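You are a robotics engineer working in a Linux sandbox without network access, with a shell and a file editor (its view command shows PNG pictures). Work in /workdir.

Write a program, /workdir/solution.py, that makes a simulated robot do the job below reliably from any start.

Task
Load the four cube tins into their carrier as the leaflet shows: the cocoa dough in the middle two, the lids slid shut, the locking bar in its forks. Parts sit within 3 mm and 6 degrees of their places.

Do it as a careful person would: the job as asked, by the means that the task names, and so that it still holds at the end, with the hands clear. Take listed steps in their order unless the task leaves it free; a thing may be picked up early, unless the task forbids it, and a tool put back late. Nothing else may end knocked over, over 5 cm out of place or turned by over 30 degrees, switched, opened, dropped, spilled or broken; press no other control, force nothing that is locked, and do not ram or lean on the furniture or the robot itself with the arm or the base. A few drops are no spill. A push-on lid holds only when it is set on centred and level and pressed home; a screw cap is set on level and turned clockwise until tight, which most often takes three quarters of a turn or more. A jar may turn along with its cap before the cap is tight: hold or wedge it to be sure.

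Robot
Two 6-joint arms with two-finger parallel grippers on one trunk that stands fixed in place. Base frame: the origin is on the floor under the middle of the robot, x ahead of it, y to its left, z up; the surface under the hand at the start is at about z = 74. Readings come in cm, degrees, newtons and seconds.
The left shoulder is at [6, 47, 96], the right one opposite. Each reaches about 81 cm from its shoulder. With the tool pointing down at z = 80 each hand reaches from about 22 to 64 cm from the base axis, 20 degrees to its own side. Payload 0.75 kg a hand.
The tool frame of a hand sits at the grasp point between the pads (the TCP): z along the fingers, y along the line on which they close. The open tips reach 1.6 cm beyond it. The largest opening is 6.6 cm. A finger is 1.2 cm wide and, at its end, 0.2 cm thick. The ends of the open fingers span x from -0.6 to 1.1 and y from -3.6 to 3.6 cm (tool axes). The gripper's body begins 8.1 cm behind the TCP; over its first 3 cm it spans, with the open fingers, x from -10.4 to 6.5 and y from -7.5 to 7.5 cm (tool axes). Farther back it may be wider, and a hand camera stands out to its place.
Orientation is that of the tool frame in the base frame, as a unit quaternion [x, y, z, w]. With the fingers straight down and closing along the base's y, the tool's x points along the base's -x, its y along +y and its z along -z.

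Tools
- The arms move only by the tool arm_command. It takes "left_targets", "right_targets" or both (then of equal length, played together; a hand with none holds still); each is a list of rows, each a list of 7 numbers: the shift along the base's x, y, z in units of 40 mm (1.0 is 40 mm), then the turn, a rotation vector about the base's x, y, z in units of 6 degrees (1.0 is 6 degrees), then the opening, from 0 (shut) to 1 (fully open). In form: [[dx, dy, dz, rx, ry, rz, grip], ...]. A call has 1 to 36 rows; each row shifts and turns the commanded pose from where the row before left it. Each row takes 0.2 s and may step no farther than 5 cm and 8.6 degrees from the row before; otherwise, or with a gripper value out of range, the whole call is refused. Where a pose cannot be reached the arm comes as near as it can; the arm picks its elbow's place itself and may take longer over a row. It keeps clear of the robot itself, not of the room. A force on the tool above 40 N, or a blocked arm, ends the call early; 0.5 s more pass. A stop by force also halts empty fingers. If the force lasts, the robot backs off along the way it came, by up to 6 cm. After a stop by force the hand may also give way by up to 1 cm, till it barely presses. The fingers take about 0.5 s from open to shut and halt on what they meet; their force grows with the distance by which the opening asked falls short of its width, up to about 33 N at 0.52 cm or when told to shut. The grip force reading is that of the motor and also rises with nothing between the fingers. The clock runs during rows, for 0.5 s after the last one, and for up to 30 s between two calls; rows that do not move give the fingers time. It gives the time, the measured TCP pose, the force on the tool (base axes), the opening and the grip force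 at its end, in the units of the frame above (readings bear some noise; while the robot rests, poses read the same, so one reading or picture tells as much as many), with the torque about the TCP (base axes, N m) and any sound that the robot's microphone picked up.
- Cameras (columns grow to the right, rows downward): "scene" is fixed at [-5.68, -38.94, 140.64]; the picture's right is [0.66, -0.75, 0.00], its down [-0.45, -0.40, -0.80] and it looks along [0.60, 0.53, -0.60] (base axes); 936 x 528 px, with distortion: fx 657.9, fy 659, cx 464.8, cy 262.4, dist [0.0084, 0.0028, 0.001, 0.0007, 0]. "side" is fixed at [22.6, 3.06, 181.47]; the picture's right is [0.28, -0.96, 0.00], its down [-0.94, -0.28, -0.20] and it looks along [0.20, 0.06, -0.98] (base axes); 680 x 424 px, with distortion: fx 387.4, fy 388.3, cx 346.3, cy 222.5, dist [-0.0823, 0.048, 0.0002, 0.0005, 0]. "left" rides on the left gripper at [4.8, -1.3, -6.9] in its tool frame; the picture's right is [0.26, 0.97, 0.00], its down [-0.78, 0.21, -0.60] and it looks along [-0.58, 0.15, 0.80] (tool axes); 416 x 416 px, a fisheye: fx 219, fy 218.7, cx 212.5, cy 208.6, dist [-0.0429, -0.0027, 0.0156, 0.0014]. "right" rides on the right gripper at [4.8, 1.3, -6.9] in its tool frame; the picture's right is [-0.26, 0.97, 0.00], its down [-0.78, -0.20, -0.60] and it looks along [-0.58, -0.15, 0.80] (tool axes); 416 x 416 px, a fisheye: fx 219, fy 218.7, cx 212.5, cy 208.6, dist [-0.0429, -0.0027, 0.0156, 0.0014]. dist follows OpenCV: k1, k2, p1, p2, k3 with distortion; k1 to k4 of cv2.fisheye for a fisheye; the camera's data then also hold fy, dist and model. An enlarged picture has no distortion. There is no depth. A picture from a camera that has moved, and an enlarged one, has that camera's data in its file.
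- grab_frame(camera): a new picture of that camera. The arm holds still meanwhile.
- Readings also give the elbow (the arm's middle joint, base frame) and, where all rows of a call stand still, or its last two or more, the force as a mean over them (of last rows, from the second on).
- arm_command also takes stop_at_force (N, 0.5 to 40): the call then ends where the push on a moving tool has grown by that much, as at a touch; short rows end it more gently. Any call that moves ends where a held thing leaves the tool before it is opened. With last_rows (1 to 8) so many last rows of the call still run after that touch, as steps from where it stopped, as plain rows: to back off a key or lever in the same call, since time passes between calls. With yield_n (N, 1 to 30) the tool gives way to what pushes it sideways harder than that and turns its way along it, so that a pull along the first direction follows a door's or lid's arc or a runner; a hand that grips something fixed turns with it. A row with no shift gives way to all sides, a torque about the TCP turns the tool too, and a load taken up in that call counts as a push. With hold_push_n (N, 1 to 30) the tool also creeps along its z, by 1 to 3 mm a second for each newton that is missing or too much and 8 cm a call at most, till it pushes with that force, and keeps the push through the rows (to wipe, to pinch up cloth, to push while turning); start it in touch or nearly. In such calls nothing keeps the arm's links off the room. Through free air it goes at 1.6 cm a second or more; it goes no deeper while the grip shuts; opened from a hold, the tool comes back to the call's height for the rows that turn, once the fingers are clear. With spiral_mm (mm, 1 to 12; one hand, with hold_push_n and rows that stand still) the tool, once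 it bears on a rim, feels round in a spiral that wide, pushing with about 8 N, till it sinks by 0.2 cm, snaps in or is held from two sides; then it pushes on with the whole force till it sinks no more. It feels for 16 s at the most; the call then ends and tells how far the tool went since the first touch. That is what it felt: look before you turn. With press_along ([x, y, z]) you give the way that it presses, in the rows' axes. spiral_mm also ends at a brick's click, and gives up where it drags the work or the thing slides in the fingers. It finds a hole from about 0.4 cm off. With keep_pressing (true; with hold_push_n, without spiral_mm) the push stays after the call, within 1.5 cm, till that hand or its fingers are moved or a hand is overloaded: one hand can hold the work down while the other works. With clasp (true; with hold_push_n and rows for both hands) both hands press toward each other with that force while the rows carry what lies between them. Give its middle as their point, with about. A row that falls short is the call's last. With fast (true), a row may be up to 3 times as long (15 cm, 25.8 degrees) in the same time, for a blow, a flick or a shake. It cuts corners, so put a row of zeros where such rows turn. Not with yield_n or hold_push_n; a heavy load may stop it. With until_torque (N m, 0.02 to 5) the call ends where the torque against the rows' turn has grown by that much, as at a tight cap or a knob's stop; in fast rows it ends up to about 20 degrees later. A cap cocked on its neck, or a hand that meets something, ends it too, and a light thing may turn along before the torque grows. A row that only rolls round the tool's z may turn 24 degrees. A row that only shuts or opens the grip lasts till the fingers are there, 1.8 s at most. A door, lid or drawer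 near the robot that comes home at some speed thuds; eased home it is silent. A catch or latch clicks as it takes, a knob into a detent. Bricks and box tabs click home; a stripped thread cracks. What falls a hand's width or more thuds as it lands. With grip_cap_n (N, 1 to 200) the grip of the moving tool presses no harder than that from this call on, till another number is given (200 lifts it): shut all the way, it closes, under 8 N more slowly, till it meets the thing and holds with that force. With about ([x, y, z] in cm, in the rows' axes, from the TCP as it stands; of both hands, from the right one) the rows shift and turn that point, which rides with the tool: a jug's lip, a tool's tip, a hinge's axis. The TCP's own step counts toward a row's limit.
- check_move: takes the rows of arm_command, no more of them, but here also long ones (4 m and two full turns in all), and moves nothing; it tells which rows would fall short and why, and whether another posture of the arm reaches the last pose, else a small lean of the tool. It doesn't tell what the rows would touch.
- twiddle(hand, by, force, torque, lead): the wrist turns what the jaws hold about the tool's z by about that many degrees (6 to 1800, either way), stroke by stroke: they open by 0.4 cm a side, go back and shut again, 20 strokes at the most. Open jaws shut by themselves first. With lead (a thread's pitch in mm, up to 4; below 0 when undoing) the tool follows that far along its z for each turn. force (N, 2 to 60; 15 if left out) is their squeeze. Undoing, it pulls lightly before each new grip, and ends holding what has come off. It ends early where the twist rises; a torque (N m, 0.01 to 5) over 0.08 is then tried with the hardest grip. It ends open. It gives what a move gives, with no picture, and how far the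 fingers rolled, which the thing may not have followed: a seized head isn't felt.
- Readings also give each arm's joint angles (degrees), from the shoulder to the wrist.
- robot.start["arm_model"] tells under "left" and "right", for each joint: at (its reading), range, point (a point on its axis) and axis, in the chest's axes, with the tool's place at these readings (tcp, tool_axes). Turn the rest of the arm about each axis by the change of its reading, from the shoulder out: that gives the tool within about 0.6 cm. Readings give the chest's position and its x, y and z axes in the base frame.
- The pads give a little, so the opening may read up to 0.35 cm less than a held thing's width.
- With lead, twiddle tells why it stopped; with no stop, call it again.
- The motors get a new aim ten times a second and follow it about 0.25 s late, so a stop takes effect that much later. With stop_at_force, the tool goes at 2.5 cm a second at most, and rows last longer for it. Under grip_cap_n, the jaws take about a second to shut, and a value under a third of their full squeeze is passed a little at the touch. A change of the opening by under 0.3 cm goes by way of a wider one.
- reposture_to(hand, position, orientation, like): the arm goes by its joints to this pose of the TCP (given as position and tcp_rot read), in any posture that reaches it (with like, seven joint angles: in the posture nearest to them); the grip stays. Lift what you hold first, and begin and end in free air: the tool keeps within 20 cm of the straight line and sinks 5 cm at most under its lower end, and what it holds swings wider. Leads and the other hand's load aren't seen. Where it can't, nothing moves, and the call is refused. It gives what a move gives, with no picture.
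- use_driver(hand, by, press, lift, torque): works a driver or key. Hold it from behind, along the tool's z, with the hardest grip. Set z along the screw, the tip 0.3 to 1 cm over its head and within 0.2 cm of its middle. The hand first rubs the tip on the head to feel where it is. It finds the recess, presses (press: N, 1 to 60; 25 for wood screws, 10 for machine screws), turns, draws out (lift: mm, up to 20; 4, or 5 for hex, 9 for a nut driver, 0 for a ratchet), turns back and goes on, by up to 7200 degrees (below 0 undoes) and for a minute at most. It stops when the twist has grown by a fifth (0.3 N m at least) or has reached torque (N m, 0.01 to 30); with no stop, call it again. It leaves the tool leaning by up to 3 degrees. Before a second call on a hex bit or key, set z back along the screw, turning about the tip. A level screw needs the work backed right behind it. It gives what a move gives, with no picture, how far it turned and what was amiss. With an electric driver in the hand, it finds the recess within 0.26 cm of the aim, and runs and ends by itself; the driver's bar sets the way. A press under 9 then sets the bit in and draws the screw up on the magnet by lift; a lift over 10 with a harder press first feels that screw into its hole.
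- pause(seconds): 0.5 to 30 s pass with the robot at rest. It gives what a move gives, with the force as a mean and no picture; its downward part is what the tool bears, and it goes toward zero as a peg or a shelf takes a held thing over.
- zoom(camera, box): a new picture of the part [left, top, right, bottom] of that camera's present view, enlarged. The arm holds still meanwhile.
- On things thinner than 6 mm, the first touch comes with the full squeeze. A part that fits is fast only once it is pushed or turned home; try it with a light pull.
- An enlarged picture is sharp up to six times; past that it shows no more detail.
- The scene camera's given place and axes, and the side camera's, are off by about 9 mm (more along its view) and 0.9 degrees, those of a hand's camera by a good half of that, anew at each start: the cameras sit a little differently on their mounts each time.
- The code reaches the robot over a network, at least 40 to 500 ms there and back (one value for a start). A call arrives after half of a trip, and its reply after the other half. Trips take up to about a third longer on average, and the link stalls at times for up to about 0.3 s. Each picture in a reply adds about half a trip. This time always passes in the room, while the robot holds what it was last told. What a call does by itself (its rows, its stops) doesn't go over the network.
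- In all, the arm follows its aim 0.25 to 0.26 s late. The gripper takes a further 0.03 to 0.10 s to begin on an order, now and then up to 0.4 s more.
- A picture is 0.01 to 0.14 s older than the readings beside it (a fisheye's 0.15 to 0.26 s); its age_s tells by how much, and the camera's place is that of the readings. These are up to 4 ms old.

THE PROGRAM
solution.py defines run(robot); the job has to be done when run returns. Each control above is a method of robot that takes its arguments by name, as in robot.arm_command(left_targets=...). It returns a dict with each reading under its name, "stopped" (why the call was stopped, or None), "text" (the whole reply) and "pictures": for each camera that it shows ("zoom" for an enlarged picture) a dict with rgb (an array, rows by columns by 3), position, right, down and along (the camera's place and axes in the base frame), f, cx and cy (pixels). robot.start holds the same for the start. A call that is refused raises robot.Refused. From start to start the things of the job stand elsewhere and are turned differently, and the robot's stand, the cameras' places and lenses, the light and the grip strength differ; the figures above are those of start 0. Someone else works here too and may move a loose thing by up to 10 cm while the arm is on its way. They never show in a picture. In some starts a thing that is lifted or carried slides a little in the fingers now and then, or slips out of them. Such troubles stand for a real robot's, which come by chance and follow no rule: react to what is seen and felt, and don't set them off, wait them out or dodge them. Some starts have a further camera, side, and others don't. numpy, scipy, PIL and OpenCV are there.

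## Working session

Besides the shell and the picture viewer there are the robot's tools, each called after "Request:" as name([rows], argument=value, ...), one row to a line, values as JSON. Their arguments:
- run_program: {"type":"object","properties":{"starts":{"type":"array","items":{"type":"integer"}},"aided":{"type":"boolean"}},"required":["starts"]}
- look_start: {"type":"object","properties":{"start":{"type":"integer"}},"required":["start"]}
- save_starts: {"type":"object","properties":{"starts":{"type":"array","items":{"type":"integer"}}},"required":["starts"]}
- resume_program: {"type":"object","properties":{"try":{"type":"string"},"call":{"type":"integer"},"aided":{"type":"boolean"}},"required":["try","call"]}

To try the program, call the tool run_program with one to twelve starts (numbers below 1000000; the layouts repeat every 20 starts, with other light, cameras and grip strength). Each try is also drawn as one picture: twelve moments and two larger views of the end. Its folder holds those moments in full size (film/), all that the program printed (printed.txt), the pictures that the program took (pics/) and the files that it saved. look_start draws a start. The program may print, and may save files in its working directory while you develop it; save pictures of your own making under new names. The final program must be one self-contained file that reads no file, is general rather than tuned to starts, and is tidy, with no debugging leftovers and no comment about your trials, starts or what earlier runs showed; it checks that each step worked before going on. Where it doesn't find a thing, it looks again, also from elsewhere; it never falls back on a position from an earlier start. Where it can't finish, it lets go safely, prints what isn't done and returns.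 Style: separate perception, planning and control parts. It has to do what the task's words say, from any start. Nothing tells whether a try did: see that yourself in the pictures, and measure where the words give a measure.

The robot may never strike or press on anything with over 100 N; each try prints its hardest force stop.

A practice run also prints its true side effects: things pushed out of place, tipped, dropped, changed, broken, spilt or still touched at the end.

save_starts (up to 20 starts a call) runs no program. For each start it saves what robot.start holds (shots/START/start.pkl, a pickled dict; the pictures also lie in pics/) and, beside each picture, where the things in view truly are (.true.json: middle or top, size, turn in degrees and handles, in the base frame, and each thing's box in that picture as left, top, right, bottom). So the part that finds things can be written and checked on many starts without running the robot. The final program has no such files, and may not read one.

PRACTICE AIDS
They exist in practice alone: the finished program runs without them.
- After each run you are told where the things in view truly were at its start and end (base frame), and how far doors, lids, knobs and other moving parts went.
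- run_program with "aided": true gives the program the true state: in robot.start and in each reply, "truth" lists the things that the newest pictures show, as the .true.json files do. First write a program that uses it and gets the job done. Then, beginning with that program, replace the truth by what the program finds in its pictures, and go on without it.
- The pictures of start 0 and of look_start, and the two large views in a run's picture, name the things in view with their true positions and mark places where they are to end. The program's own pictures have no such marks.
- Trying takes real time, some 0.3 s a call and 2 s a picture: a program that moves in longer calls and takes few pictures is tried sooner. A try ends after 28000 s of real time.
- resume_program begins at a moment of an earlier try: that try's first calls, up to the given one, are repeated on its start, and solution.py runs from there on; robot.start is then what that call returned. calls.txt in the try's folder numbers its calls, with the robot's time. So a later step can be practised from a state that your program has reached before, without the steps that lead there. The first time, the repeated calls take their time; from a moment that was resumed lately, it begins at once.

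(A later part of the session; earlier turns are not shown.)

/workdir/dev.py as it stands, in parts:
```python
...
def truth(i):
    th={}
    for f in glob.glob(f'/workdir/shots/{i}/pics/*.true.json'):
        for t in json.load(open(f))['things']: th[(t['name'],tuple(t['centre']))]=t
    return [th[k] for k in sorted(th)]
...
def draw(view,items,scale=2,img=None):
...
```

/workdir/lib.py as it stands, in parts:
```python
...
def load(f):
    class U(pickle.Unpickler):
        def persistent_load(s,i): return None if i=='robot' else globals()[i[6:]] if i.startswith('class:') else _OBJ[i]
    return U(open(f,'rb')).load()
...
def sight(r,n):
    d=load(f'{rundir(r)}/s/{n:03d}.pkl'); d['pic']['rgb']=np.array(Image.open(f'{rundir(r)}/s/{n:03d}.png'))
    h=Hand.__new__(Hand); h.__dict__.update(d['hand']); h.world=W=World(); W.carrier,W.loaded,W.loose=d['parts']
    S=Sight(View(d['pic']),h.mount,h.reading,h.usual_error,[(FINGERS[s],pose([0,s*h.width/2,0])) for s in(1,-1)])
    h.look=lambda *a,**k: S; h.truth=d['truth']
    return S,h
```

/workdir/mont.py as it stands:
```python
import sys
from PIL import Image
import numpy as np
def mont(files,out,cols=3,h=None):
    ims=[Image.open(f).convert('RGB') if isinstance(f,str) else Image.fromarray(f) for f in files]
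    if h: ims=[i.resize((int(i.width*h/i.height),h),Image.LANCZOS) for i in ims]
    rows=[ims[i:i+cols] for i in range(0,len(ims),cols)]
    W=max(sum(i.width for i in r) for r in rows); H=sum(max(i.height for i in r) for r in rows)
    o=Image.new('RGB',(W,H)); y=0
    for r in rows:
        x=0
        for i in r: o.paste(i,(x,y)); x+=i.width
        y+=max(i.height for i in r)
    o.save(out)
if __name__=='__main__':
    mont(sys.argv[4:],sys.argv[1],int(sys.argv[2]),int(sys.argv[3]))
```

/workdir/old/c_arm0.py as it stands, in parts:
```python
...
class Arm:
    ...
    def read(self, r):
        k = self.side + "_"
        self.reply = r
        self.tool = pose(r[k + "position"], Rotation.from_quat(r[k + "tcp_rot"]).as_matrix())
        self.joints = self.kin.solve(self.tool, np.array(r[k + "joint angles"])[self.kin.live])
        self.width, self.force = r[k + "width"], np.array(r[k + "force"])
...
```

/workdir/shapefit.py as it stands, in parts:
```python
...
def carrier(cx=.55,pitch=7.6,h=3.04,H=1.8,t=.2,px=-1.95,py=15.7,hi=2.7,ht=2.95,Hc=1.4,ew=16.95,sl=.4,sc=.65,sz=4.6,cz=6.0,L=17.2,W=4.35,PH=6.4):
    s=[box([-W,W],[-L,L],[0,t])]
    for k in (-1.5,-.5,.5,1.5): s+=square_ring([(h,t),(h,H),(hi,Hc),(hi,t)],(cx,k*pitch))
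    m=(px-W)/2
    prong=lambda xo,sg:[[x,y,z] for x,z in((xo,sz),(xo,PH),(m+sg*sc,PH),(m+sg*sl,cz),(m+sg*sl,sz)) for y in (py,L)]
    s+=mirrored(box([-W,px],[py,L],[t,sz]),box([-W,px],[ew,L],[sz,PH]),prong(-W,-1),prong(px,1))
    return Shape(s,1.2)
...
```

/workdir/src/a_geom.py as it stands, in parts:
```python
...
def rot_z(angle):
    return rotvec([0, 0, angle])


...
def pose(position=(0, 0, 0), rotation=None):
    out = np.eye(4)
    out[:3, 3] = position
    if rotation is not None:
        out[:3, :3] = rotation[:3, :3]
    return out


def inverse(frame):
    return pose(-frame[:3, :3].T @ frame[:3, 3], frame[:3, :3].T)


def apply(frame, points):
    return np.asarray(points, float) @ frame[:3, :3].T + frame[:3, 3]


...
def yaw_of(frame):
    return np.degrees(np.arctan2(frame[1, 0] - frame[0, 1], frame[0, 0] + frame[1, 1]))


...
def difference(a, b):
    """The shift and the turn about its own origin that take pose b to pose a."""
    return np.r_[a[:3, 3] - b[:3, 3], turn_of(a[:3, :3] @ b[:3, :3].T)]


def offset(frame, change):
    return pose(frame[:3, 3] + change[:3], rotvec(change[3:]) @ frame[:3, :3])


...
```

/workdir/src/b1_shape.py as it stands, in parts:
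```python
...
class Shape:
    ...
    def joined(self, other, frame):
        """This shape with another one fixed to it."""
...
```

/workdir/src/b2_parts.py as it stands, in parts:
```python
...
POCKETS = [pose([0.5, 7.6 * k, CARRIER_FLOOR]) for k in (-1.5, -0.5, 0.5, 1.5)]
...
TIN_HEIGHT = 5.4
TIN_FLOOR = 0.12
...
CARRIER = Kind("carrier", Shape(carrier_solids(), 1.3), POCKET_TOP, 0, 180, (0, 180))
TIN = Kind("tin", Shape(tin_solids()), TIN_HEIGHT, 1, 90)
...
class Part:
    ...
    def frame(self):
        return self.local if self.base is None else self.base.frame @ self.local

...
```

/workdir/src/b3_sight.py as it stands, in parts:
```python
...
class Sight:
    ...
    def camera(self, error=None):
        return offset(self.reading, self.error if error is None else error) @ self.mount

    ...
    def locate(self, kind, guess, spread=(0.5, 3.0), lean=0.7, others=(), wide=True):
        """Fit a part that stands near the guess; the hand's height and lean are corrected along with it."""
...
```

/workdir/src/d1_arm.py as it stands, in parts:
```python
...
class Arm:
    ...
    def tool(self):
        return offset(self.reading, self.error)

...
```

```bash
cd /workdir && cat lib.py v.py tr.py ed.py dev.py; ls runs | tail -8
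```

```text
from dev import *
import time,sys
for f in sorted(glob.glob('/workdir/src/*.py')):
    if 'c_arm0' not in f: exec(compile(open(f).read(),f,'exec'))
np.set_printoptions(precision=2,floatmode='fixed',sign=' ')
KINDS={'tin carrier':CARRIER,'cube tin':TIN,'sliding lid':LID,'frozen plain dough roll':PLAIN,'frozen cocoa dough roll':COCOA,'locking bar':BAR}
fr=lambda t: pose([*t['centre'][:2],t['foot_top_z'][0]],rot_z(t['yaw']+90))
_K={k.name:k for k in (CARRIER,TIN,LID,PLAIN,COCOA,BAR)}
_OBJ={**{n:k for n,k in _K.items()},**{n+'.shape':k.shape for n,k in _K.items()},'F1':FINGERS[1],'F-1':FINGERS[-1]}
def load(f):
    class U(pickle.Unpickler):
        def persistent_load(s,i): return None if i=='robot' else globals()[i[6:]] if i.startswith('class:') else _OBJ[i]
    return U(open(f,'rb')).load()
def rundir(r): return glob.glob(f'/workdir/runs/{r}*')[0] if not os.path.isdir(f'/workdir/runs/{r}') else f'/workdir/runs/{r}'
def sight(r,n):
    d=load(f'{rundir(r)}/s/{n:03d}.pkl'); d['pic']['rgb']=np.array(Image.open(f'{rundir(r)}/s/{n:03d}.png'))
    h=Hand.__new__(Hand); h.__dict__.update(d['hand']); h.world=W=World(); W.carrier,W.loaded,W.loose=d['parts']
    S=Sight(View(d['pic']),h.mount,h.reading,h.usual_error,[(FINGERS[s],pose([0,s*h.width/2,0])) for s in(1,-1)])
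    h.look=lambda *a,**k: S; h.truth=d['truth']
    return S,h
"""v.py run n... : overlays of load and nearest parts as the program would fit them"""
from lib import *
r=sys.argv[1]; ims=[]; SC=float(os.environ.get('SC',1.5)); CROP=eval(os.environ.get('CROP','(0,0,416,300)'))
for n in map(int,sys.argv[2:]):
    if not os.path.exists(f'{rundir(r)}/s/{n:03d}.pkl'): continue
    S,h=sight(r,n); items=[]; f=f'{rundir(r)}/s/{n:03d}.fit'
    if os.path.exists(f):
        for k,T in load(f): items.append((k.shape,T,(0,255,0) if not items else (0,200,255)))
    elif h.load:
        hold,sup,_=S.grasped(h.load.kind,h.hold); items.append((h.load.kind.shape,inverse(h.mount)@hold))
    if os.environ.get('RAW'): items=[]
    g=float(os.environ.get('G',.7)); S.view.rgb=(255*(S.view.rgb/255)**g).astype(np.uint8)
    a,b,c,d=(int(x*SC) for x in CROP); im=draw(S.view,items,SC)[b:d,a:c].copy(); cv2.putText(im,str(n),(3,16),0,.55,(255,0,255),2); ims.append(im)
mont(ims,'pics/a.png',int(os.environ.get('C',3)))
"""tr.py run name [from to]: changes in the truth"""
from lib import *
last=[]
for l in open(rundir(sys.argv[1])+'/truth.jsonl'):
    n,T=json.loads(l)
    for t in T:
        k=(t['name'],*t['centre'],t['yaw'],t['tilt'])
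        if sys.argv[2] in t['name'] and k not in last:
            last.append(k)
            if len(sys.argv)<4 or int(sys.argv[3])<=n<=int(sys.argv[4]): print(n,*k)
import re,sys
def sub(f,old,new,count=1):
    p=f'/workdir/src/{f}.py' if not f.endswith('.py') else '/workdir/'+f; s=open(p).read()
    assert s.count(old)>=1,(f,old[:60]); assert count!=1 or s.count(old)==1,('many',f,old[:60])
    open(p,'w').write(s.replace(old,new))
def fn(f,name,new):
    """replace a def (or class) by name with new text ('' deletes)"""
    p=f'/workdir/src/{f}.py' if not f.endswith('.py') else '/workdir/'+f; L=open(p).read().split('\n')
    idx=[i for i,l in enumerate(L) if re.match(r'\s*(def|class) '+name+r'\b',l)]; assert len(idx)==1,(name,idx)
    i=idx[0]; ind=len(L[i])-len(L[i].lstrip()); j=i+1
    while j<len(L) and (not L[j].strip() or len(L[j])-len(L[j].lstrip())>ind): j+=1
    k=j
    while not L[k-1].strip(): k-=1
    new=new.strip('\n')
    open(p,'w').write('\n'.join(L[:i]+(new.split('\n')+L[k:] if new else L[j:])))
import json, pickle, glob, os, numpy as np
from PIL import Image
from mont import mont
def loadpic(f):
    f=f.replace('.png','').replace('.json','')
    d=json.load(open(f+'.json')); d['rgb']=np.array(Image.open(f+'.png').convert('RGB')); return d
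def start(i): return pickle.load(open(f'/workdir/shots/{i}/start.pkl','rb'))
def truth(i):
    th={}
    for f in glob.glob(f'/workdir/shots/{i}/pics/*.true.json'):
        for t in json.load(open(f))['things']: th[(t['name'],tuple(t['centre']))]=t
    return [th[k] for k in sorted(th)]
import cv2
def draw(view,items,scale=2,img=None):
    im=cv2.resize(view.rgb,None,fx=scale,fy=scale,interpolation=cv2.INTER_CUBIC) if img is None else img
    for it in items:
        shape,T=it[:2]; col=it[2] if len(it)>2 else (0,255,0)
        sh,ol=shape.visible(np.linalg.inv(T)[:3,3])
        ap=lambda P: P@T[:3,:3].T+T[:3,3]
        a=view.project(ap(shape.middles-.5*shape.halves))[sh]; b=view.project(ap(shape.middles+.5*shape.halves))[sh]
        for p,q in zip(a,b):
            if np.abs(p).max()<5000 and np.abs(q).max()<5000:
                cv2.line(im,tuple((((p+.5)*scale-.5)*16).astype(int)),tuple((((q+.5)*scale-.5)*16).astype(int)),col,1,cv2.LINE_AA,4)
    return im
np.set_printoptions(precision=3,suppress=True,linewidth=200)
def plot(series,out,w=1500,h=260):
    rows=[]
    cols=[(0,0,0),(220,0,0),(0,150,0),(0,0,255),(200,120,0),(160,0,160),(0,160,160)]
    for title,S in series:
        im=np.full((h,w,3),255,np.uint8); lo=min(np.min(s) for s in S); hi=max(np.max(s) for s in S)+1e-6
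        Y=lambda v:(h-8-(np.asarray(v)-lo)/(hi-lo)*(h-16)).astype(int)
        st=0.5 if hi-lo<8 else 5
        for g in np.arange(np.ceil(lo/st)*st,hi,st): cv2.line(im,(0,int(Y(g))),(w,int(Y(g))),(220,220,220)); cv2.putText(im,f'{g:.1f}',(0,int(Y(g))),0,.35,(0,0,0))
        for s,c in zip(S,cols):
            P=np.c_[np.linspace(30,w-5,len(s)).astype(int),Y(s)]; cv2.polylines(im,[P.astype(np.int32)],False,c,1,cv2.LINE_AA)
            for p in P: cv2.circle(im,tuple(map(int,p)),1,c,-1)
        cv2.putText(im,title,(40,14),0,.5,(0,0,0)); im[-1]=0; rows.append(im)
    Image.fromarray(np.vstack(rows)).save(out)
013_start0
014_start0
015_start0
016_start0
017_start0
018_start0
019_start0
019_start1
```

```bash
cd /workdir && ./lg 019_start0 120 190 1 | cut -c1-220
```

```text
019_start0
[120] l carrier {60.6 17.6 3.5 sh .40 de [-.43 -.16 -.29] } .72 load [.44 11.40 2.50 .25 .02 .05] .74 true [.40 11.40 2.50] 1
[122] l carrier {60.6 17.6 3.7 sh .31 de [-.43 .00 -.17] } .71 load [.57 11.38 .39 .42 .08 .02] .67 true [.53 11.39 .50] 1
[123] l grip 6.43 -> 6.42
[126] l carrier {60.6 17.5 3.6 sh .46 de [-.43 -.29 -.31] } .74 tip [.57 11.51 8.16]
[126] CONFIRM tin [.03 -.05 -.08 -.99 .64 .45] .71
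[126] == load_roll 0 t 208.2 real 197
[127] l grip 5.2 -> 5.23
[129] l plain roll {47.4 25.9 45.0 sh 1.00 de [-.33 -.10 .10] } .78 tip [-.14 .30 8.23]
[131] l plain roll {47.4 25.9 45.0 sh 1.00 de [-.34 -.02 .09] } .73 tip [.03 -.03 5.19]
[133] l plain roll {47.5 25.9 45.0 sh 1.00 de [-.31 -.07 .07] } .72 tip [-.02 .00 3.04]
[134] l grip .0 -> 3.45
[138] l tin {62.0 6.2 3.3 sh .77 de [-.04 -.54 -.18] } .77 load [-.00 -.48 8.64 -1.23 -.03 .03] .68 true [-.03 -.50 8.60] 1
[140] l tin {62.0 6.2 3.4 sh .71 de [-.05 -.54 -.28] } .77 load [-.07 .32 7.06 .67 .38 -.07] .71 true [.01 .20 7.00] 1
[142] l tin {62.0 6.2 3.2 sh .71 de [-.02 -.47 -.24] } .76 load [-.03 .01 6.72 -.24 -.03 .05] .65 true [-.01 -.10 6.70] 0
[144] l tin {62.0 6.3 3.2 sh .58 de [-.09 -.15 .04] } .68 load [-.19 .18 2.32 .28 .10 .18] .62 true [.00 .00 2.30] 1
[148] l tin {62.0 6.2 3.2 sh .60 de [-.01 -.30 -.41] } .68 load [.12 -.02 2.18 -.34 -.55 .23] .62 true [.29 -.12 2.10] 1
[152] l tin {62.0 6.2 3.2 sh .68 de [-.03 -.31 -.26] } .61 load [-.08 -.02 1.85 .34 .24 .15] .69 true [.19 -.21 1.80] 0
[153] l grip 4.0 -> 3.95
[156] l tin {61.9 6.3 3.2 sh .69 de [-.03 .01 -.03] } .84 tip [1.09 -1.13 11.22]
[156] CONFIRM plain roll [.05 -.04 .01 .01 .00 .00] .77 true [.09 -.11 -.40] 0
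[156] == load_roll 1 t 254.9 real 240
[157] l grip 5.2 -> 5.25
[159] l cocoa roll {48.5 12.1 25.0 sh 1.00 de [-.10 -.11 .12] } .87 tip [-.33 .34 7.47]
[161] l cocoa roll {48.6 12.1 25.0 sh 1.00 de [-.13 -.10 .10] } .85 tip [-.00 -.28 5.77]
[163] l cocoa roll {48.6 12.1 25.0 sh 1.00 de [-.11 -.09 .17] } .83 tip [.01 -.04 4.95]
[165] l cocoa roll {48.5 12.1 25.0 sh 1.00 de [-.17 -.09 .11] } .79 tip [.07 -.04 2.96]
[166] l grip .0 -> 3.51
[170] l tin {61.4 13.9 3.6 sh .71 de [-.12 -.65 -.28] } .84 load [.30 -.10 8.67 -1.53 -.08 .12] .61 true [.29 -.12 8.70] 1
[172] l tin {61.4 14.0 3.5 sh .68 de [-.13 .19 -.11] } .76 load [-.36 -.18 6.70 .98 .70 -.07] .59 true [-.31 -.18 6.70] 1
[174] l tin {61.5 14.0 3.3 sh .74 de [-.12 .68 -.07] } .75 load [-.03 .14 6.17 1.01 -.29 -.09] .61 true [.01 .10 6.20] 0
[176] l tin {61.5 13.9 2.7 sh .74 de [-.14 -.35 -.36] } .62 load [-.08 .14 1.88 -1.08 .18 .75] .57 true [.10 -.00 1.90] 1
[180] l tin {61.6 13.9 2.8 sh .71 de [-.09 -.05 -.46] } .63 load [-.14 .17 1.96 -.04 -.13 .34] .52 true [.10 -.00 2.00] 0
[184] l tin {62.0 13.8 3.0 sh .63 de [.18 -.10 -1.12] } .66 load [-.67 .24 2.29 .38 -.23 -.17] .53 true [.10 -.01 2.20] 1
[188] l tin {62.8 13.2 3.1 sh .67 de [.49 -.20 .03] } .59 load [-2.35 .74 2.60 .22 1.50 .11] .64 true [.58 -.33 2.60] 1
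```

```bash
cd /workdir && ls runs/019_start0/s | grep png | tr '\n' ' '; ls runs/019_start0 start0/pics
```

```text
002.png 004.png 006.png 008.png 010.png 013.png 015.png 019.png 021.png 023.png 025.png 028.png 030.png 034.png 036.png 039.png 041.png 043.png 046.png 048.png 050.png 052.png 054.png 056.png 058.png 061.png 063.png 065.png 068.png 070.png 072.png 074.png 076.png 078.png 080.png 083.png 085.png 087.png 090.png 092.png 094.png 096.png 098.png 100.png 102.png 105.png 107.png 109.png 111.png 114.png 116.png 118.png 120.png 122.png 124.png 126.png 129.png 131.png 133.png 136.png 138.png 140.png 142.png 144.png 148.png 152.png 154.png 156.png 159.png 161.png 163.png 165.png 168.png 170.png 172.png 174.png 176.png 180.png 184.png 188.png 196.png 200.png 202.png 207.png 209.png 211.png 213.png 215.png 218.png 220.png runs/019_start0:
calls.txt
film
film.png
log.txt
pics
printed.txt
s
solution.py
state102.pkl
state126.pkl
state156.pkl
state16.pkl
state36.pkl
state58.pkl
state80.pkl
truth.jsonl

start0/pics:
000_left.json
000_left.png
000_right.json
000_right.png
000_scene.json
000_scene.png
000_side.json
000_side.png
```

View /workdir/start0/pics/000_side.png

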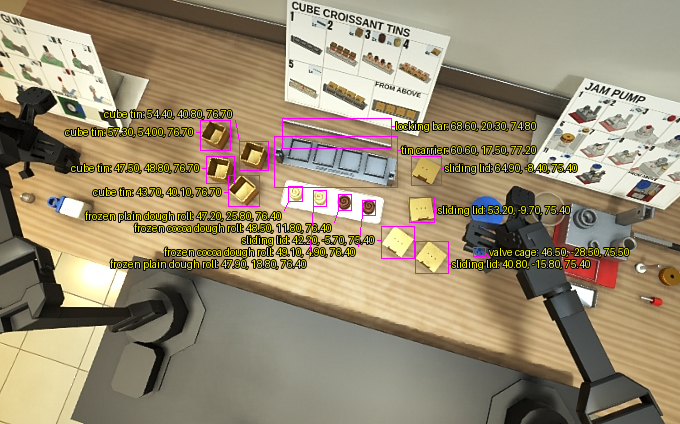

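```bash
cd /workdir && SC=2.2 C=2 CROP="(60,20,380,280)" python3 v.py 019_start0 174 176 180 184
```

```text
(no output)
```

View /workdir/pics/a.png

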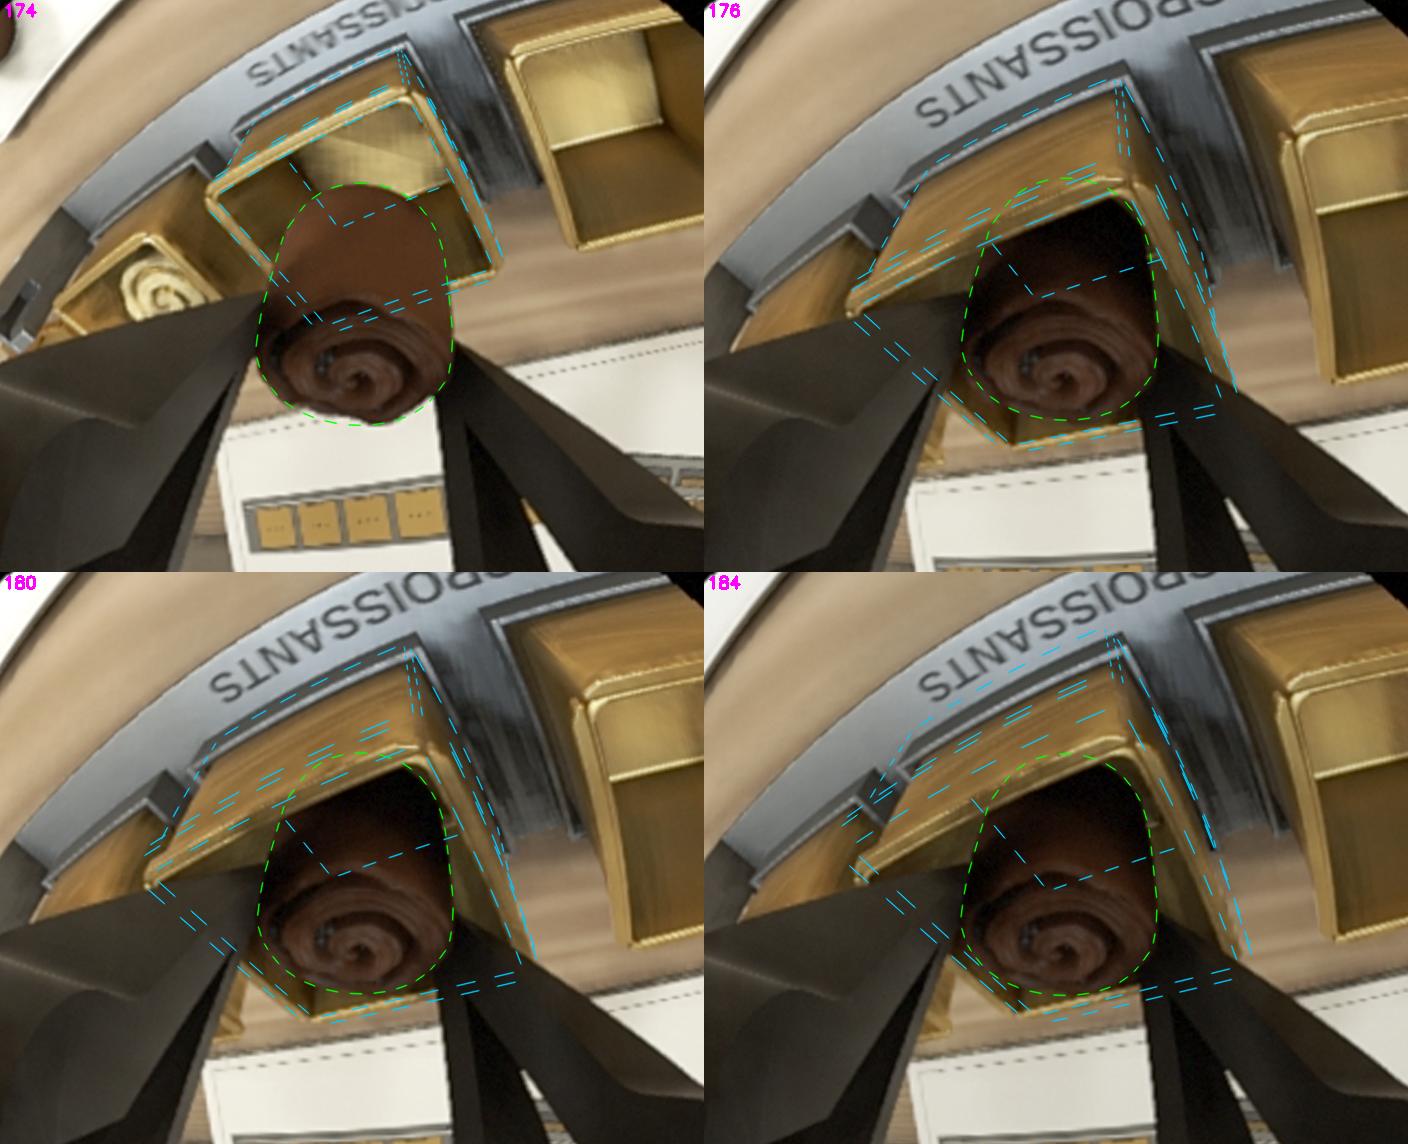

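```bash
cd /workdir && cat > t28.py <<'E'
from lib import *
def variant(W,tin,wc,wo):
    shape=TIN.shape
    for p in [W.carrier]+W.loaded:
        if p is tin or p.kind not in (CARRIER,TIN): continue
        s=copy.copy(p.kind.shape); s.worth=s.worth*(wc if p.kind is CARRIER else wo)
        shape=shape.joined(s,inverse(tin.frame)@p.frame)
    k=copy.copy(TIN); k.shape=shape; k.tint=0; return k
for n in (138,140,142,144,148,152,170,172,174,176,180,184,188):
    S,h=sight('019_start0',n); W=h.world
    tin=W.loaded[0 if n<160 else 1]
    if n>=184: W.carrier.local=C0
    C0=W.carrier.local if n<=176 else C0
    S.screens.append((h.load.kind.shape,inverse(h.mount)@h.hold))
    T=h.truth; f=h.tool@h.hold
    a=min((t for t in T if t['name']=='cube tin'),key=lambda t:np.hypot(*(t['centre'][:2]-tin.frame[:2,3])))
    b=min((t for t in T if 'roll' in t['name']),key=lambda t:np.hypot(*(t['centre'][:2]-f[:2,3])))
    tr=rot_z(-yaw_of(tin.frame))@(np.array(b['centre'])-a['centre'])+[0,0,.7]
    out=[]
    for wc,wo in ((1e-6,1e-6),(.3,.3),(1,1)):
        t=time.time();fx=S.locate(variant(W,tin,wc,wo),tin.frame)
        for hold in (h.hold,h.steady_hold)[1:]:
            out.append(f"{apply(inverse(fx.frame)@offset(h.reading,fx.error)@hold,[0,0,2])-[0,0,2]-tr} {fx.support:.2f} {time.time()-t:.1f}")
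    print(n,tr,*out,apply(inverse(h.steady_hold)@h.hold,[0,0,2])-[0,0,2])
E
python3 t28.py
```

```text
138 [-0.03 -0.50  8.60] [-0.00  0.09  0.07] 0.76 0.2 [ 0.02  0.04  0.01] 0.70 0.2 [ 0.06 -0.01 -0.04] 0.66 0.2 [ 0.04 -0.01 -0.04]
140 [ 0.01  0.20  7.00] [-0.05  0.08  0.00] 0.77 0.2 [-0.01  0.04 -0.05] 0.69 0.2 [ 0.03 -0.03 -0.09] 0.66 0.2 [-0.02  0.01  0.05]
142 [-0.01 -0.10  6.70] [-0.05  0.12  0.05] 0.76 0.2 [-0.00  0.09 -0.02] 0.69 0.2 [ 0.04  0.03 -0.05] 0.65 0.2 [ 0.02 -0.01 -0.03]
144 [ 0.00  0.00  2.30] [-0.10  0.12  0.01] 0.68 0.2 [-0.02  0.07 -0.06] 0.61 0.2 [-0.00  0.02 -0.07] 0.63 0.2 [-0.08  0.04  0.01]
148 [ 0.29 -0.12  2.10] [-0.13  0.09  0.03] 0.68 0.2 [-0.06  0.06 -0.05] 0.60 0.2 [ 0.01 -0.02 -0.13] 0.61 0.2 [-0.06  0.02  0.05]
152 [ 0.19 -0.21  1.80] [-0.17  0.14  0.03] 0.60 0.2 [-0.07  0.08 -0.06] 0.57 0.2 [-0.03  0.01 -0.11] 0.60 0.2 [-0.09  0.05  0.02]
170 [ 0.29 -0.12  8.70] [ 0.03  0.05  0.02] 0.83 0.2 [ 0.04  0.02 -0.03] 0.76 0.2 [ 0.05 -0.01 -0.05] 0.73 0.2 [-0.04  0.00 -0.02]
172 [-0.31 -0.18  6.70] [-0.01 -0.02  0.02] 0.75 0.2 [ 0.01 -0.05 -0.03] 0.71 0.2 [ 0.01 -0.06 -0.06] 0.69 0.2 [-0.01 -0.00 -0.03]
174 [ 0.01  0.10  6.20] [-0.02  0.00 -0.00] 0.75 0.2 [-0.02 -0.00 -0.00] 0.71 0.2 [-0.03 -0.02  0.01] 0.69 0.2 [-0.03  0.01 -0.01]
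176 [ 0.10 -0.01  1.90] [-0.09  0.12  0.07] 0.62 0.2 [-0.12  0.14  0.10] 0.59 0.2 [-0.12  0.13  0.08] 0.57 0.2 [-0.08  0.07 -0.08]
180 [ 0.10 -0.00  2.00] [-0.19  0.15  0.06] 0.63 0.2 [-0.30  0.18  0.20] 0.52 0.2 [-0.43  0.19  0.34] 0.55 0.2 [-0.03  0.02 -0.09]
184 [ 0.10 -0.01  2.20] [-0.12  0.02 -0.04] 0.67 0.2 [-0.15  0.05  0.00] 0.61 0.2 [-0.16  0.04  0.02] 0.58 0.2 [-0.03  0.02 -0.05]
188 [ 0.58 -0.33  2.60] [-0.06  0.05 -0.04] 0.73 0.2 [-0.08  0.05 -0.01] 0.65 0.2 [-0.07  0.04 -0.08] 0.60 0.2 [-0.08  0.02  0.01]
```

```bash
cd /workdir && cat > t29.py <<'E'
exec(open('t28.py').read().split('for n in')[0])
ims=[]
for n in (176,180):
    S,h=sight('019_start0',n); W=h.world; tin=W.loaded[1]
    S.screens.append((h.load.kind.shape,inverse(h.mount)@h.hold))
    k=variant(W,tin,1,1)
    fx=S.locate(k,tin.frame); print(n,fx.support,fx.error-h.usual_error,difference(fx.frame,tin.frame))
    best=fx
    for dx in (-.4,-.2,0,.2):
      for dz in (-.3,0):
        S.error=h.usual_error+[0,0,dz,0,0,0]
        g=S.locate(k,tin.frame@pose([dx,0,0]),wide=False); print('  ',dx,dz,'%.2f'%g.support,g.error-h.usual_error,difference(g.frame,tin.frame)); 
        if g.support>best.support: best=g
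    for f in (fx,best):
        ims.append(draw(S.view,[(k.shape,inverse(S.camera(f.error))@f.frame,(0,220,255))],1.9)[:480])
mont(ims,'pics/a.png',2)
E
python3 t29.py
```

```text
176 0.5719693812858441 [ 0.00  0.00 -0.13  0.48 -0.07  0.00] [ 0.03 -0.07  0.00  0.00  0.00 -0.38]
   -0.4 -0.3 0.55 [ 0.00  0.00 -0.11  0.32  0.94  0.00] [-0.08 -0.09  0.00  0.00  0.00 -0.33]
   -0.4 0 0.54 [ 0.00  0.00 -0.05  0.59  1.52  0.00] [-0.14 -0.09  0.00  0.00  0.00 -0.27]
   -0.2 -0.3 0.57 [ 0.00  0.00 -0.13  0.55  0.06  0.00] [ 0.02 -0.08  0.00  0.00  0.00 -0.34]
   -0.2 0 0.57 [ 0.00  0.00 -0.12  0.56  0.03  0.00] [ 0.02 -0.08  0.00  0.00  0.00 -0.37]
   0 -0.3 0.56 [ 0.00  0.00 -0.14  0.58 -0.03  0.00] [ 0.03 -0.07  0.00  0.00  0.00 -0.30]
   0 0 0.57 [ 0.00  0.00 -0.13  0.59  0.02  0.00] [ 0.02 -0.07  0.00  0.00  0.00 -0.30]
   0.2 -0.3 0.56 [ 0.00  0.00 -0.12  0.47 -0.26  0.00] [ 0.07 -0.08  0.00  0.00  0.00 -0.61]
   0.2 0 0.56 [ 0.00  0.00 -0.12  0.53 -0.12  0.00] [ 0.05 -0.08  0.00  0.00  0.00 -0.45]
180 0.5514227175927492 [ 0.00  0.00  0.19  0.29  1.08  0.00] [ 0.26 -0.00  0.00  0.00  0.00  0.63]
   -0.4 -0.3 0.44 [ 0.00  0.00 -0.18  0.50  0.25  0.00] [-0.21  0.02  0.00  0.00  0.00  0.13]
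   -0.4 0 0.45 [ 0.00  0.00 -0.14  1.07  0.09  0.00] [-0.20  0.04  0.00  0.00  0.00  0.16]
   -0.2 -0.3 0.53 [ 0.00  0.00  0.15  0.53  0.65  0.00] [ 0.22  0.01  0.00  0.00  0.00  1.06]
   -0.2 0 0.51 [ 0.00  0.00  0.16  0.59  0.67  0.00] [ 0.19  0.01  0.00  0.00  0.00  1.03]
   0 -0.3 0.54 [ 0.00  0.00  0.17  0.30  0.96  0.00] [ 0.25  0.00  0.00  0.00  0.00  0.72]
   0 0 0.53 [ 0.00  0.00  0.16  0.38  0.80  0.00] [ 0.24  0.01  0.00  0.00  0.00  0.87]
   0.2 -0.3 0.55 [ 0.00  0.00  0.19  0.27  1.05  0.00] [ 0.27 -0.00  0.00  0.00  0.00  0.59]
   0.2 0 0.54 [ 0.00  0.00  0.18  0.30  0.97  0.00] [ 0.26  0.00  0.00  0.00  0.00  0.68]
```

View /workdir/pics/a.png

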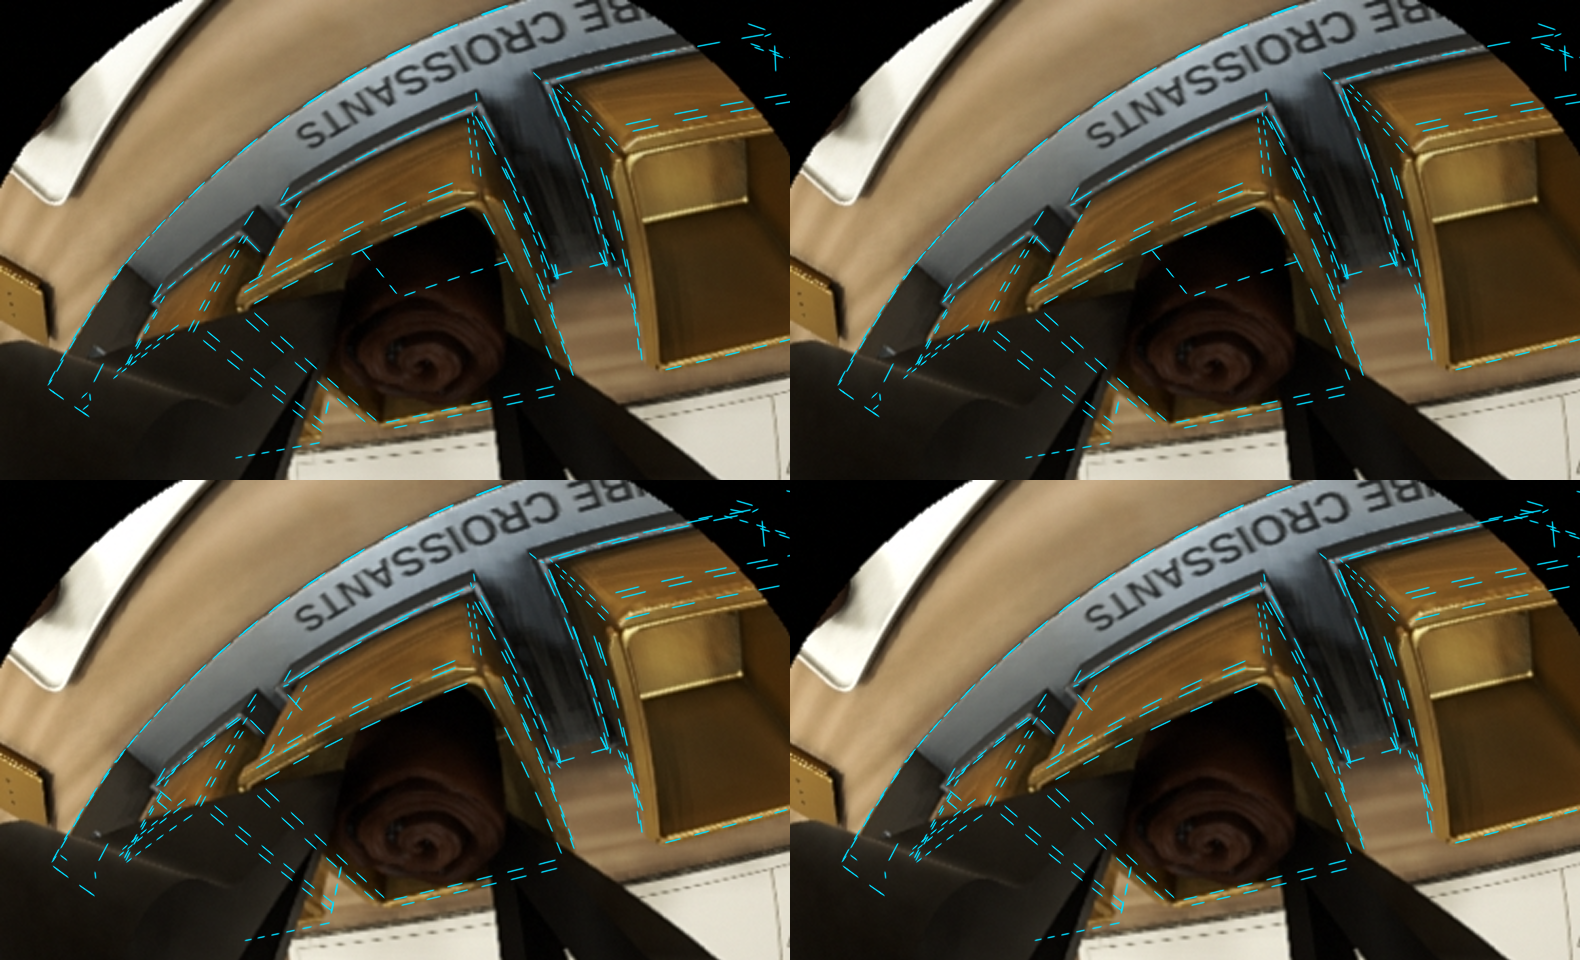

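```bash
cd /workdir && cat > t29.py <<'E'
exec(open('t28.py').read().split('for n in')[0])
ims=[];rng=np.random.default_rng(0)
for n in (176,180):
    S,h=sight('019_start0',n); W=h.world; tin=W.loaded[1]
    S.screens.append((h.load.kind.shape,inverse(h.mount)@h.hold))
    k=variant(W,tin,1,1); R=[]
    for i in range(40):
        S.error=h.usual_error+rng.normal(size=6)*[0,0,.4,1,1,0]-[0,0,.3,0,0,0]
        R.append(S.locate(k,tin.frame@pose(rng.normal(size=3)*[.4,.2,0]),lean=2,wide=False))
    R.sort(key=lambda f:-f.support)
    for g in R[:6]: print('  %.2f'%g.support,g.error-h.usual_error,difference(g.frame,tin.frame),apply(inverse(g.frame)@offset(h.reading,g.error)@h.steady_hold,[0,0,2])-[0,0,2])
    f=R[0]
    ims.append(draw(S.view,[(k.shape,inverse(S.camera(f.error))@f.frame,(0,220,255))],3.4)[60:830])
    print([(t['name'],t['centre'],t['yaw'],t['tilt']) for t in h.truth if 'tin' in t['name']])
mont(ims[:1],'pics/a.png',1)
E
python3 t29.py
```

```text
  0.58 [ 0.00  0.00 -0.41  1.24  1.14  0.00] [-0.10 -0.01  0.00  0.00  0.00 -0.32] [ 0.06  0.10  1.70]
  0.57 [ 0.00  0.00 -0.14  0.68  0.08  0.00] [ 0.02 -0.07  0.00  0.00  0.00 -0.40] [-0.00  0.13  1.97]
  0.57 [ 0.00  0.00 -0.11  0.78 -0.02  0.00] [ 0.04 -0.08  0.00  0.00  0.00 -0.42] [-0.02  0.15  2.00]
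  0.57 [ 0.00  0.00 -0.14  0.66  0.09  0.00] [ 0.01 -0.07  0.00  0.00  0.00 -0.33] [-0.01  0.13  1.96]
  0.57 [ 0.00  0.00 -0.64  1.56  0.03  0.00] [ 0.01  0.00  0.00  0.00  0.00 -0.43] [ 0.00  0.10  1.46]
  0.57 [ 0.00  0.00 -0.07  1.19 -0.24  0.00] [ 0.06 -0.07  0.00  0.00  0.00 -0.37] [-0.03  0.16  2.03]
[('tin carrier', [60.6, 17.5, 77.2], -86.0, 0), ('cube tin', [61.9, 6.2, 77.1], -86.0, 0), ('cube tin', [60.9, 21.4, 77.1], -86.0, 0), ('cube tin', [61.4, 13.8, 77.1], -86.0, 0), ('cube tin', [60.4, 28.9, 77.1], -86.0, 0)]
  0.56 [ 0.00  0.00  0.19  0.39  1.22  0.00] [ 0.25  0.00  0.00  0.00  0.00  0.58] [-0.33  0.18  2.34]
  0.55 [ 0.00  0.00  0.20  1.82  1.37  0.00] [ 0.24  0.19  0.00  0.00  0.00  0.29] [-0.34  0.06  2.35]
  0.55 [ 0.00  0.00  0.19  0.29  1.24  0.00] [ 0.25 -0.00  0.00  0.00  0.00  0.60] [-0.33  0.18  2.33]
  0.55 [ 0.00  0.00  0.18  0.27  1.22  0.00] [ 0.25 -0.00  0.00  0.00  0.00  0.60] [-0.33  0.18  2.33]
  0.55 [ 0.00  0.00  0.06  0.59  4.32  0.00] [-0.14  0.01  0.00  0.00  0.00  0.52] [-0.07  0.18  2.21]
  0.55 [ 0.00  0.00  0.22  0.69  1.11  0.00] [ 0.26  0.02  0.00  0.00  0.00  0.71] [-0.33  0.19  2.37]
[('tin carrier', [60.6, 17.5, 77.2], -86.0, 0), ('cube tin', [61.9, 6.2, 77.1], -86.0, 0), ('cube tin', [60.9, 21.4, 77.1], -86.0, 0), ('cube tin', [61.4, 13.8, 77.1], -86.0, 0), ('cube tin', [60.4, 28.9, 77.1], -86.0, 0)]
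```

View /workdir/pics/a.png

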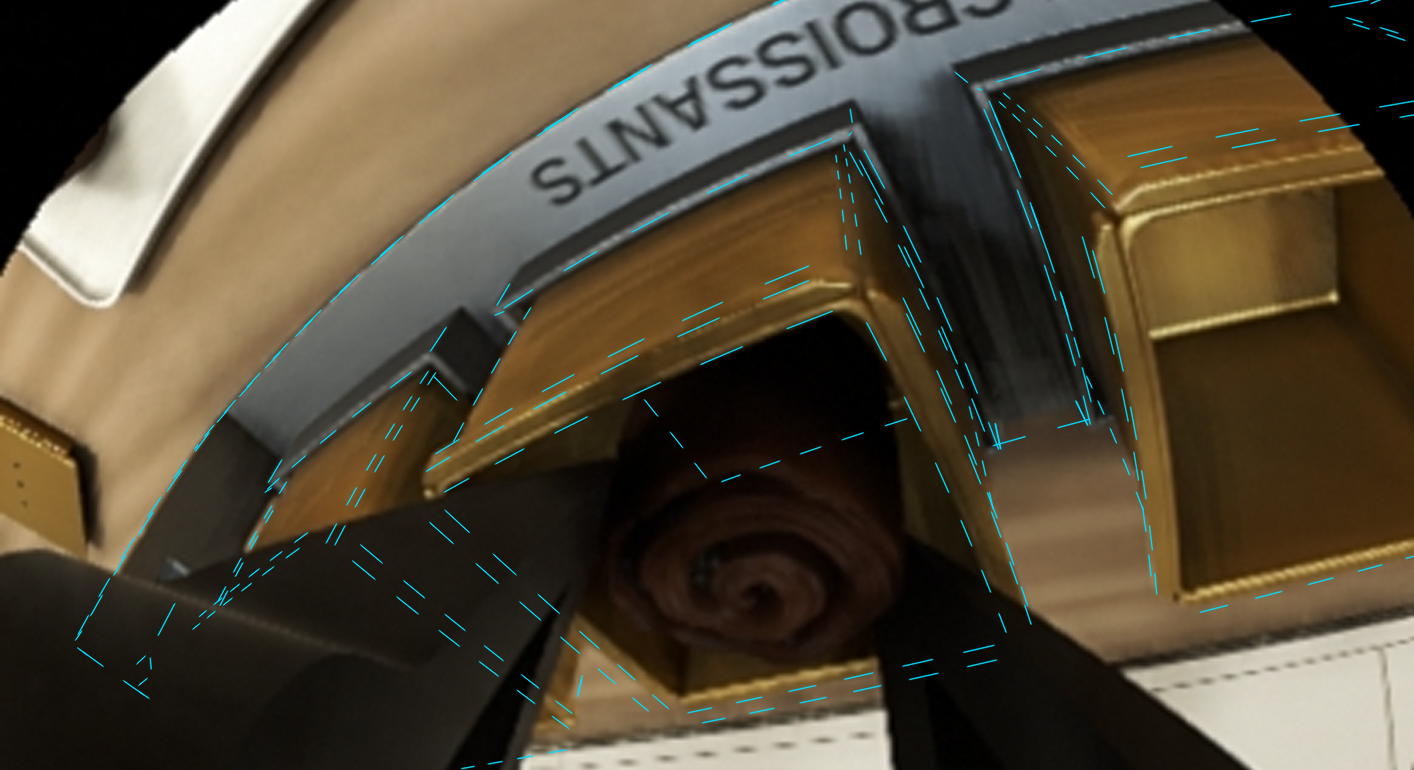

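```bash
cd /workdir && python3 -c "
from dev import *
for t in truth(0):
    if t['name'] in('cube tin',): print(t)
" | head -2; grep -h 'grip 0.0 -> 5' runs/*/log.txt | awk '{print $NF}' | tr '\n' ' '; RAW=1 SC=4.5 C=2 CROP="(250,20,416,200)" python3 v.py 019_start0 176 174
```

```text
{'name': 'cube tin', 'centre': [43.7, 40.1, 76.7], 'size': [5.9, 5.9, 5.4], 'yaw': -114.0, 'tilt': 0, 'foot_top_z': [74.0, 79.4], 'box': [28, 106, 73, 158]}
{'name': 'cube tin', 'centre': [47.5, 48.8, 76.7], 'size': [5.9, 5.9, 5.4], 'yaw': -84.0, 'tilt': 0, 'foot_top_z': [74.0, 79.4], 'box': [62, 133, 103, 160]}
5.65 5.61 5.68 5.55 5.59 5.55 5.66 5.82 5.81 5.6 5.59 5.78 5.64 5.54 5.63 
```

View /workdir/pics/a.png

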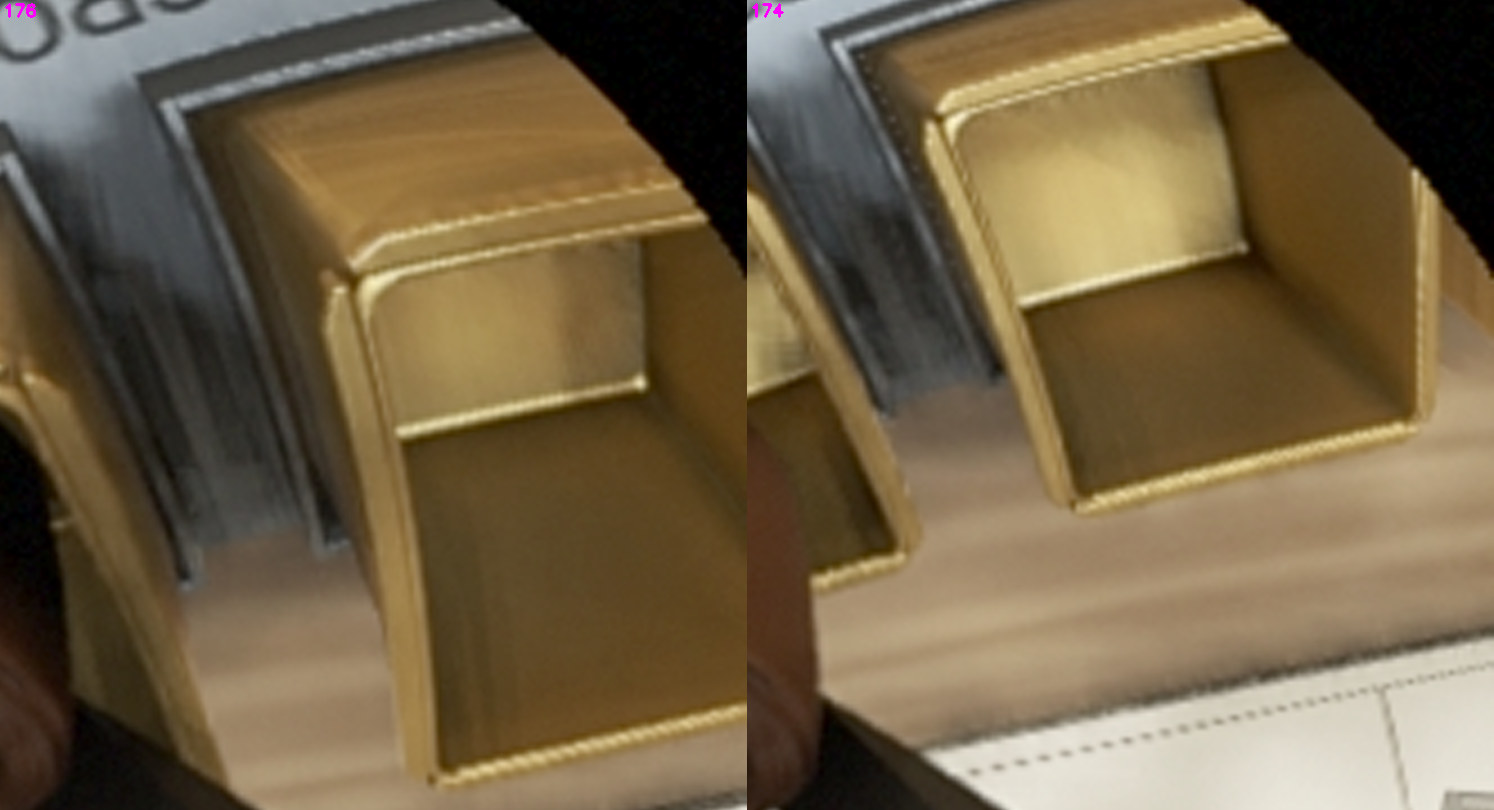

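```bash
cd /workdir && cat > t29.py <<'E'
exec(open('t28.py').read().split('for n in')[0])
s=TIN.shape; s.smooth=~((np.abs(s.middles[:,2]-TIN_HEIGHT)<.01)|((np.abs(s.middles[:,2]-TIN_FLOOR)<.01)&(np.abs(s.middles[:,:2]).max(1)<2.65)))
ims=[];rng=np.random.default_rng(0)
for n in (176,):
    S,h=sight('019_start0',n); W=h.world
    S.screens.append((h.load.kind.shape,inverse(h.mount)@h.hold)); items=[]
    for part in (W.loaded[1],W.loaded[2],W.carrier):
        k=variant(W,part,1e-6,1e-6) if part.kind is TIN else copy.copy(CARRIER); R=[]
        if part is W.carrier:
            t=copy.copy(s); t.worth=t.worth*1e-6
            for p in POCKETS: k.shape=k.shape.joined(t,p)
        for i in range(40):
            S.error=h.usual_error+rng.normal(size=6)*[0,0,.4,1,1,0]-[0,0,.3,0,0,0]
            R.append(S.locate(k,part.frame@pose(rng.normal(size=3)*[.4,.2,0]),lean=2,wide=False))
        R.sort(key=lambda f:-f.support); print(part.kind.name)
        for g in R[:4]:
            C=inverse(g.frame@inverse(part.frame)@W.loaded[1].frame)@offset(h.reading,g.error)
            print('  %.2f'%g.support,(g.error-h.usual_error)[2:5],'cam',(C@h.mount)[:3,3],apply(C@h.steady_hold,[0,0,2])-[0,0,2])
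        f=R[0]; items.append((part.kind.shape,inverse(S.camera(f.error))@f.frame,(255,0,255)))
    ims.append(draw(S.view,items[:2],3.4)[60:830,300:])
mont(ims[:1],'pics/a.png',1)
E
python3 t29.py
```

```text
tin
  0.64 [-0.15 -0.57 -0.39] cam [-5.91  3.89 10.93] [ 0.01  0.10  1.94]
  0.64 [-0.17 -0.67 -0.54] cam [-5.91  3.90 10.89] [ 0.03  0.10  1.91]
  0.64 [-0.17 -0.64 -0.71] cam [-5.94  3.89 10.87] [ 0.02  0.10  1.91]
  0.64 [-0.17 -0.68 -0.58] cam [-5.92  3.90 10.88] [ 0.03  0.10  1.91]
tin
  0.67 [-0.30  0.72 -0.47] cam [-5.90  3.79 10.85] [-0.01  0.08  1.79]
  0.66 [-0.24  0.59 -0.24] cam [-5.91  3.81 10.93] [-0.06  0.07  1.85]
  0.66 [-0.22  0.54 -0.23] cam [-5.92  3.82 10.93] [-0.07  0.07  1.86]
  0.66 [-0.43  0.81  1.69] cam [-5.33  3.79 10.94] [ 0.29  0.12  1.65]
carrier
  0.76 [-0.17 -0.28 -1.73] cam [-6.13  4.00 10.79] [-0.05  0.23  1.92]
  0.75 [-0.18 -0.27 -1.90] cam [-6.16  4.00 10.76] [-0.05  0.23  1.91]
  0.75 [-0.18 -0.32 -1.94] cam [-6.17  4.01 10.76] [-0.05  0.23  1.91]
  0.75 [-0.20 -0.32 -1.67] cam [-6.11  4.01 10.77] [-0.04  0.23  1.89]
```

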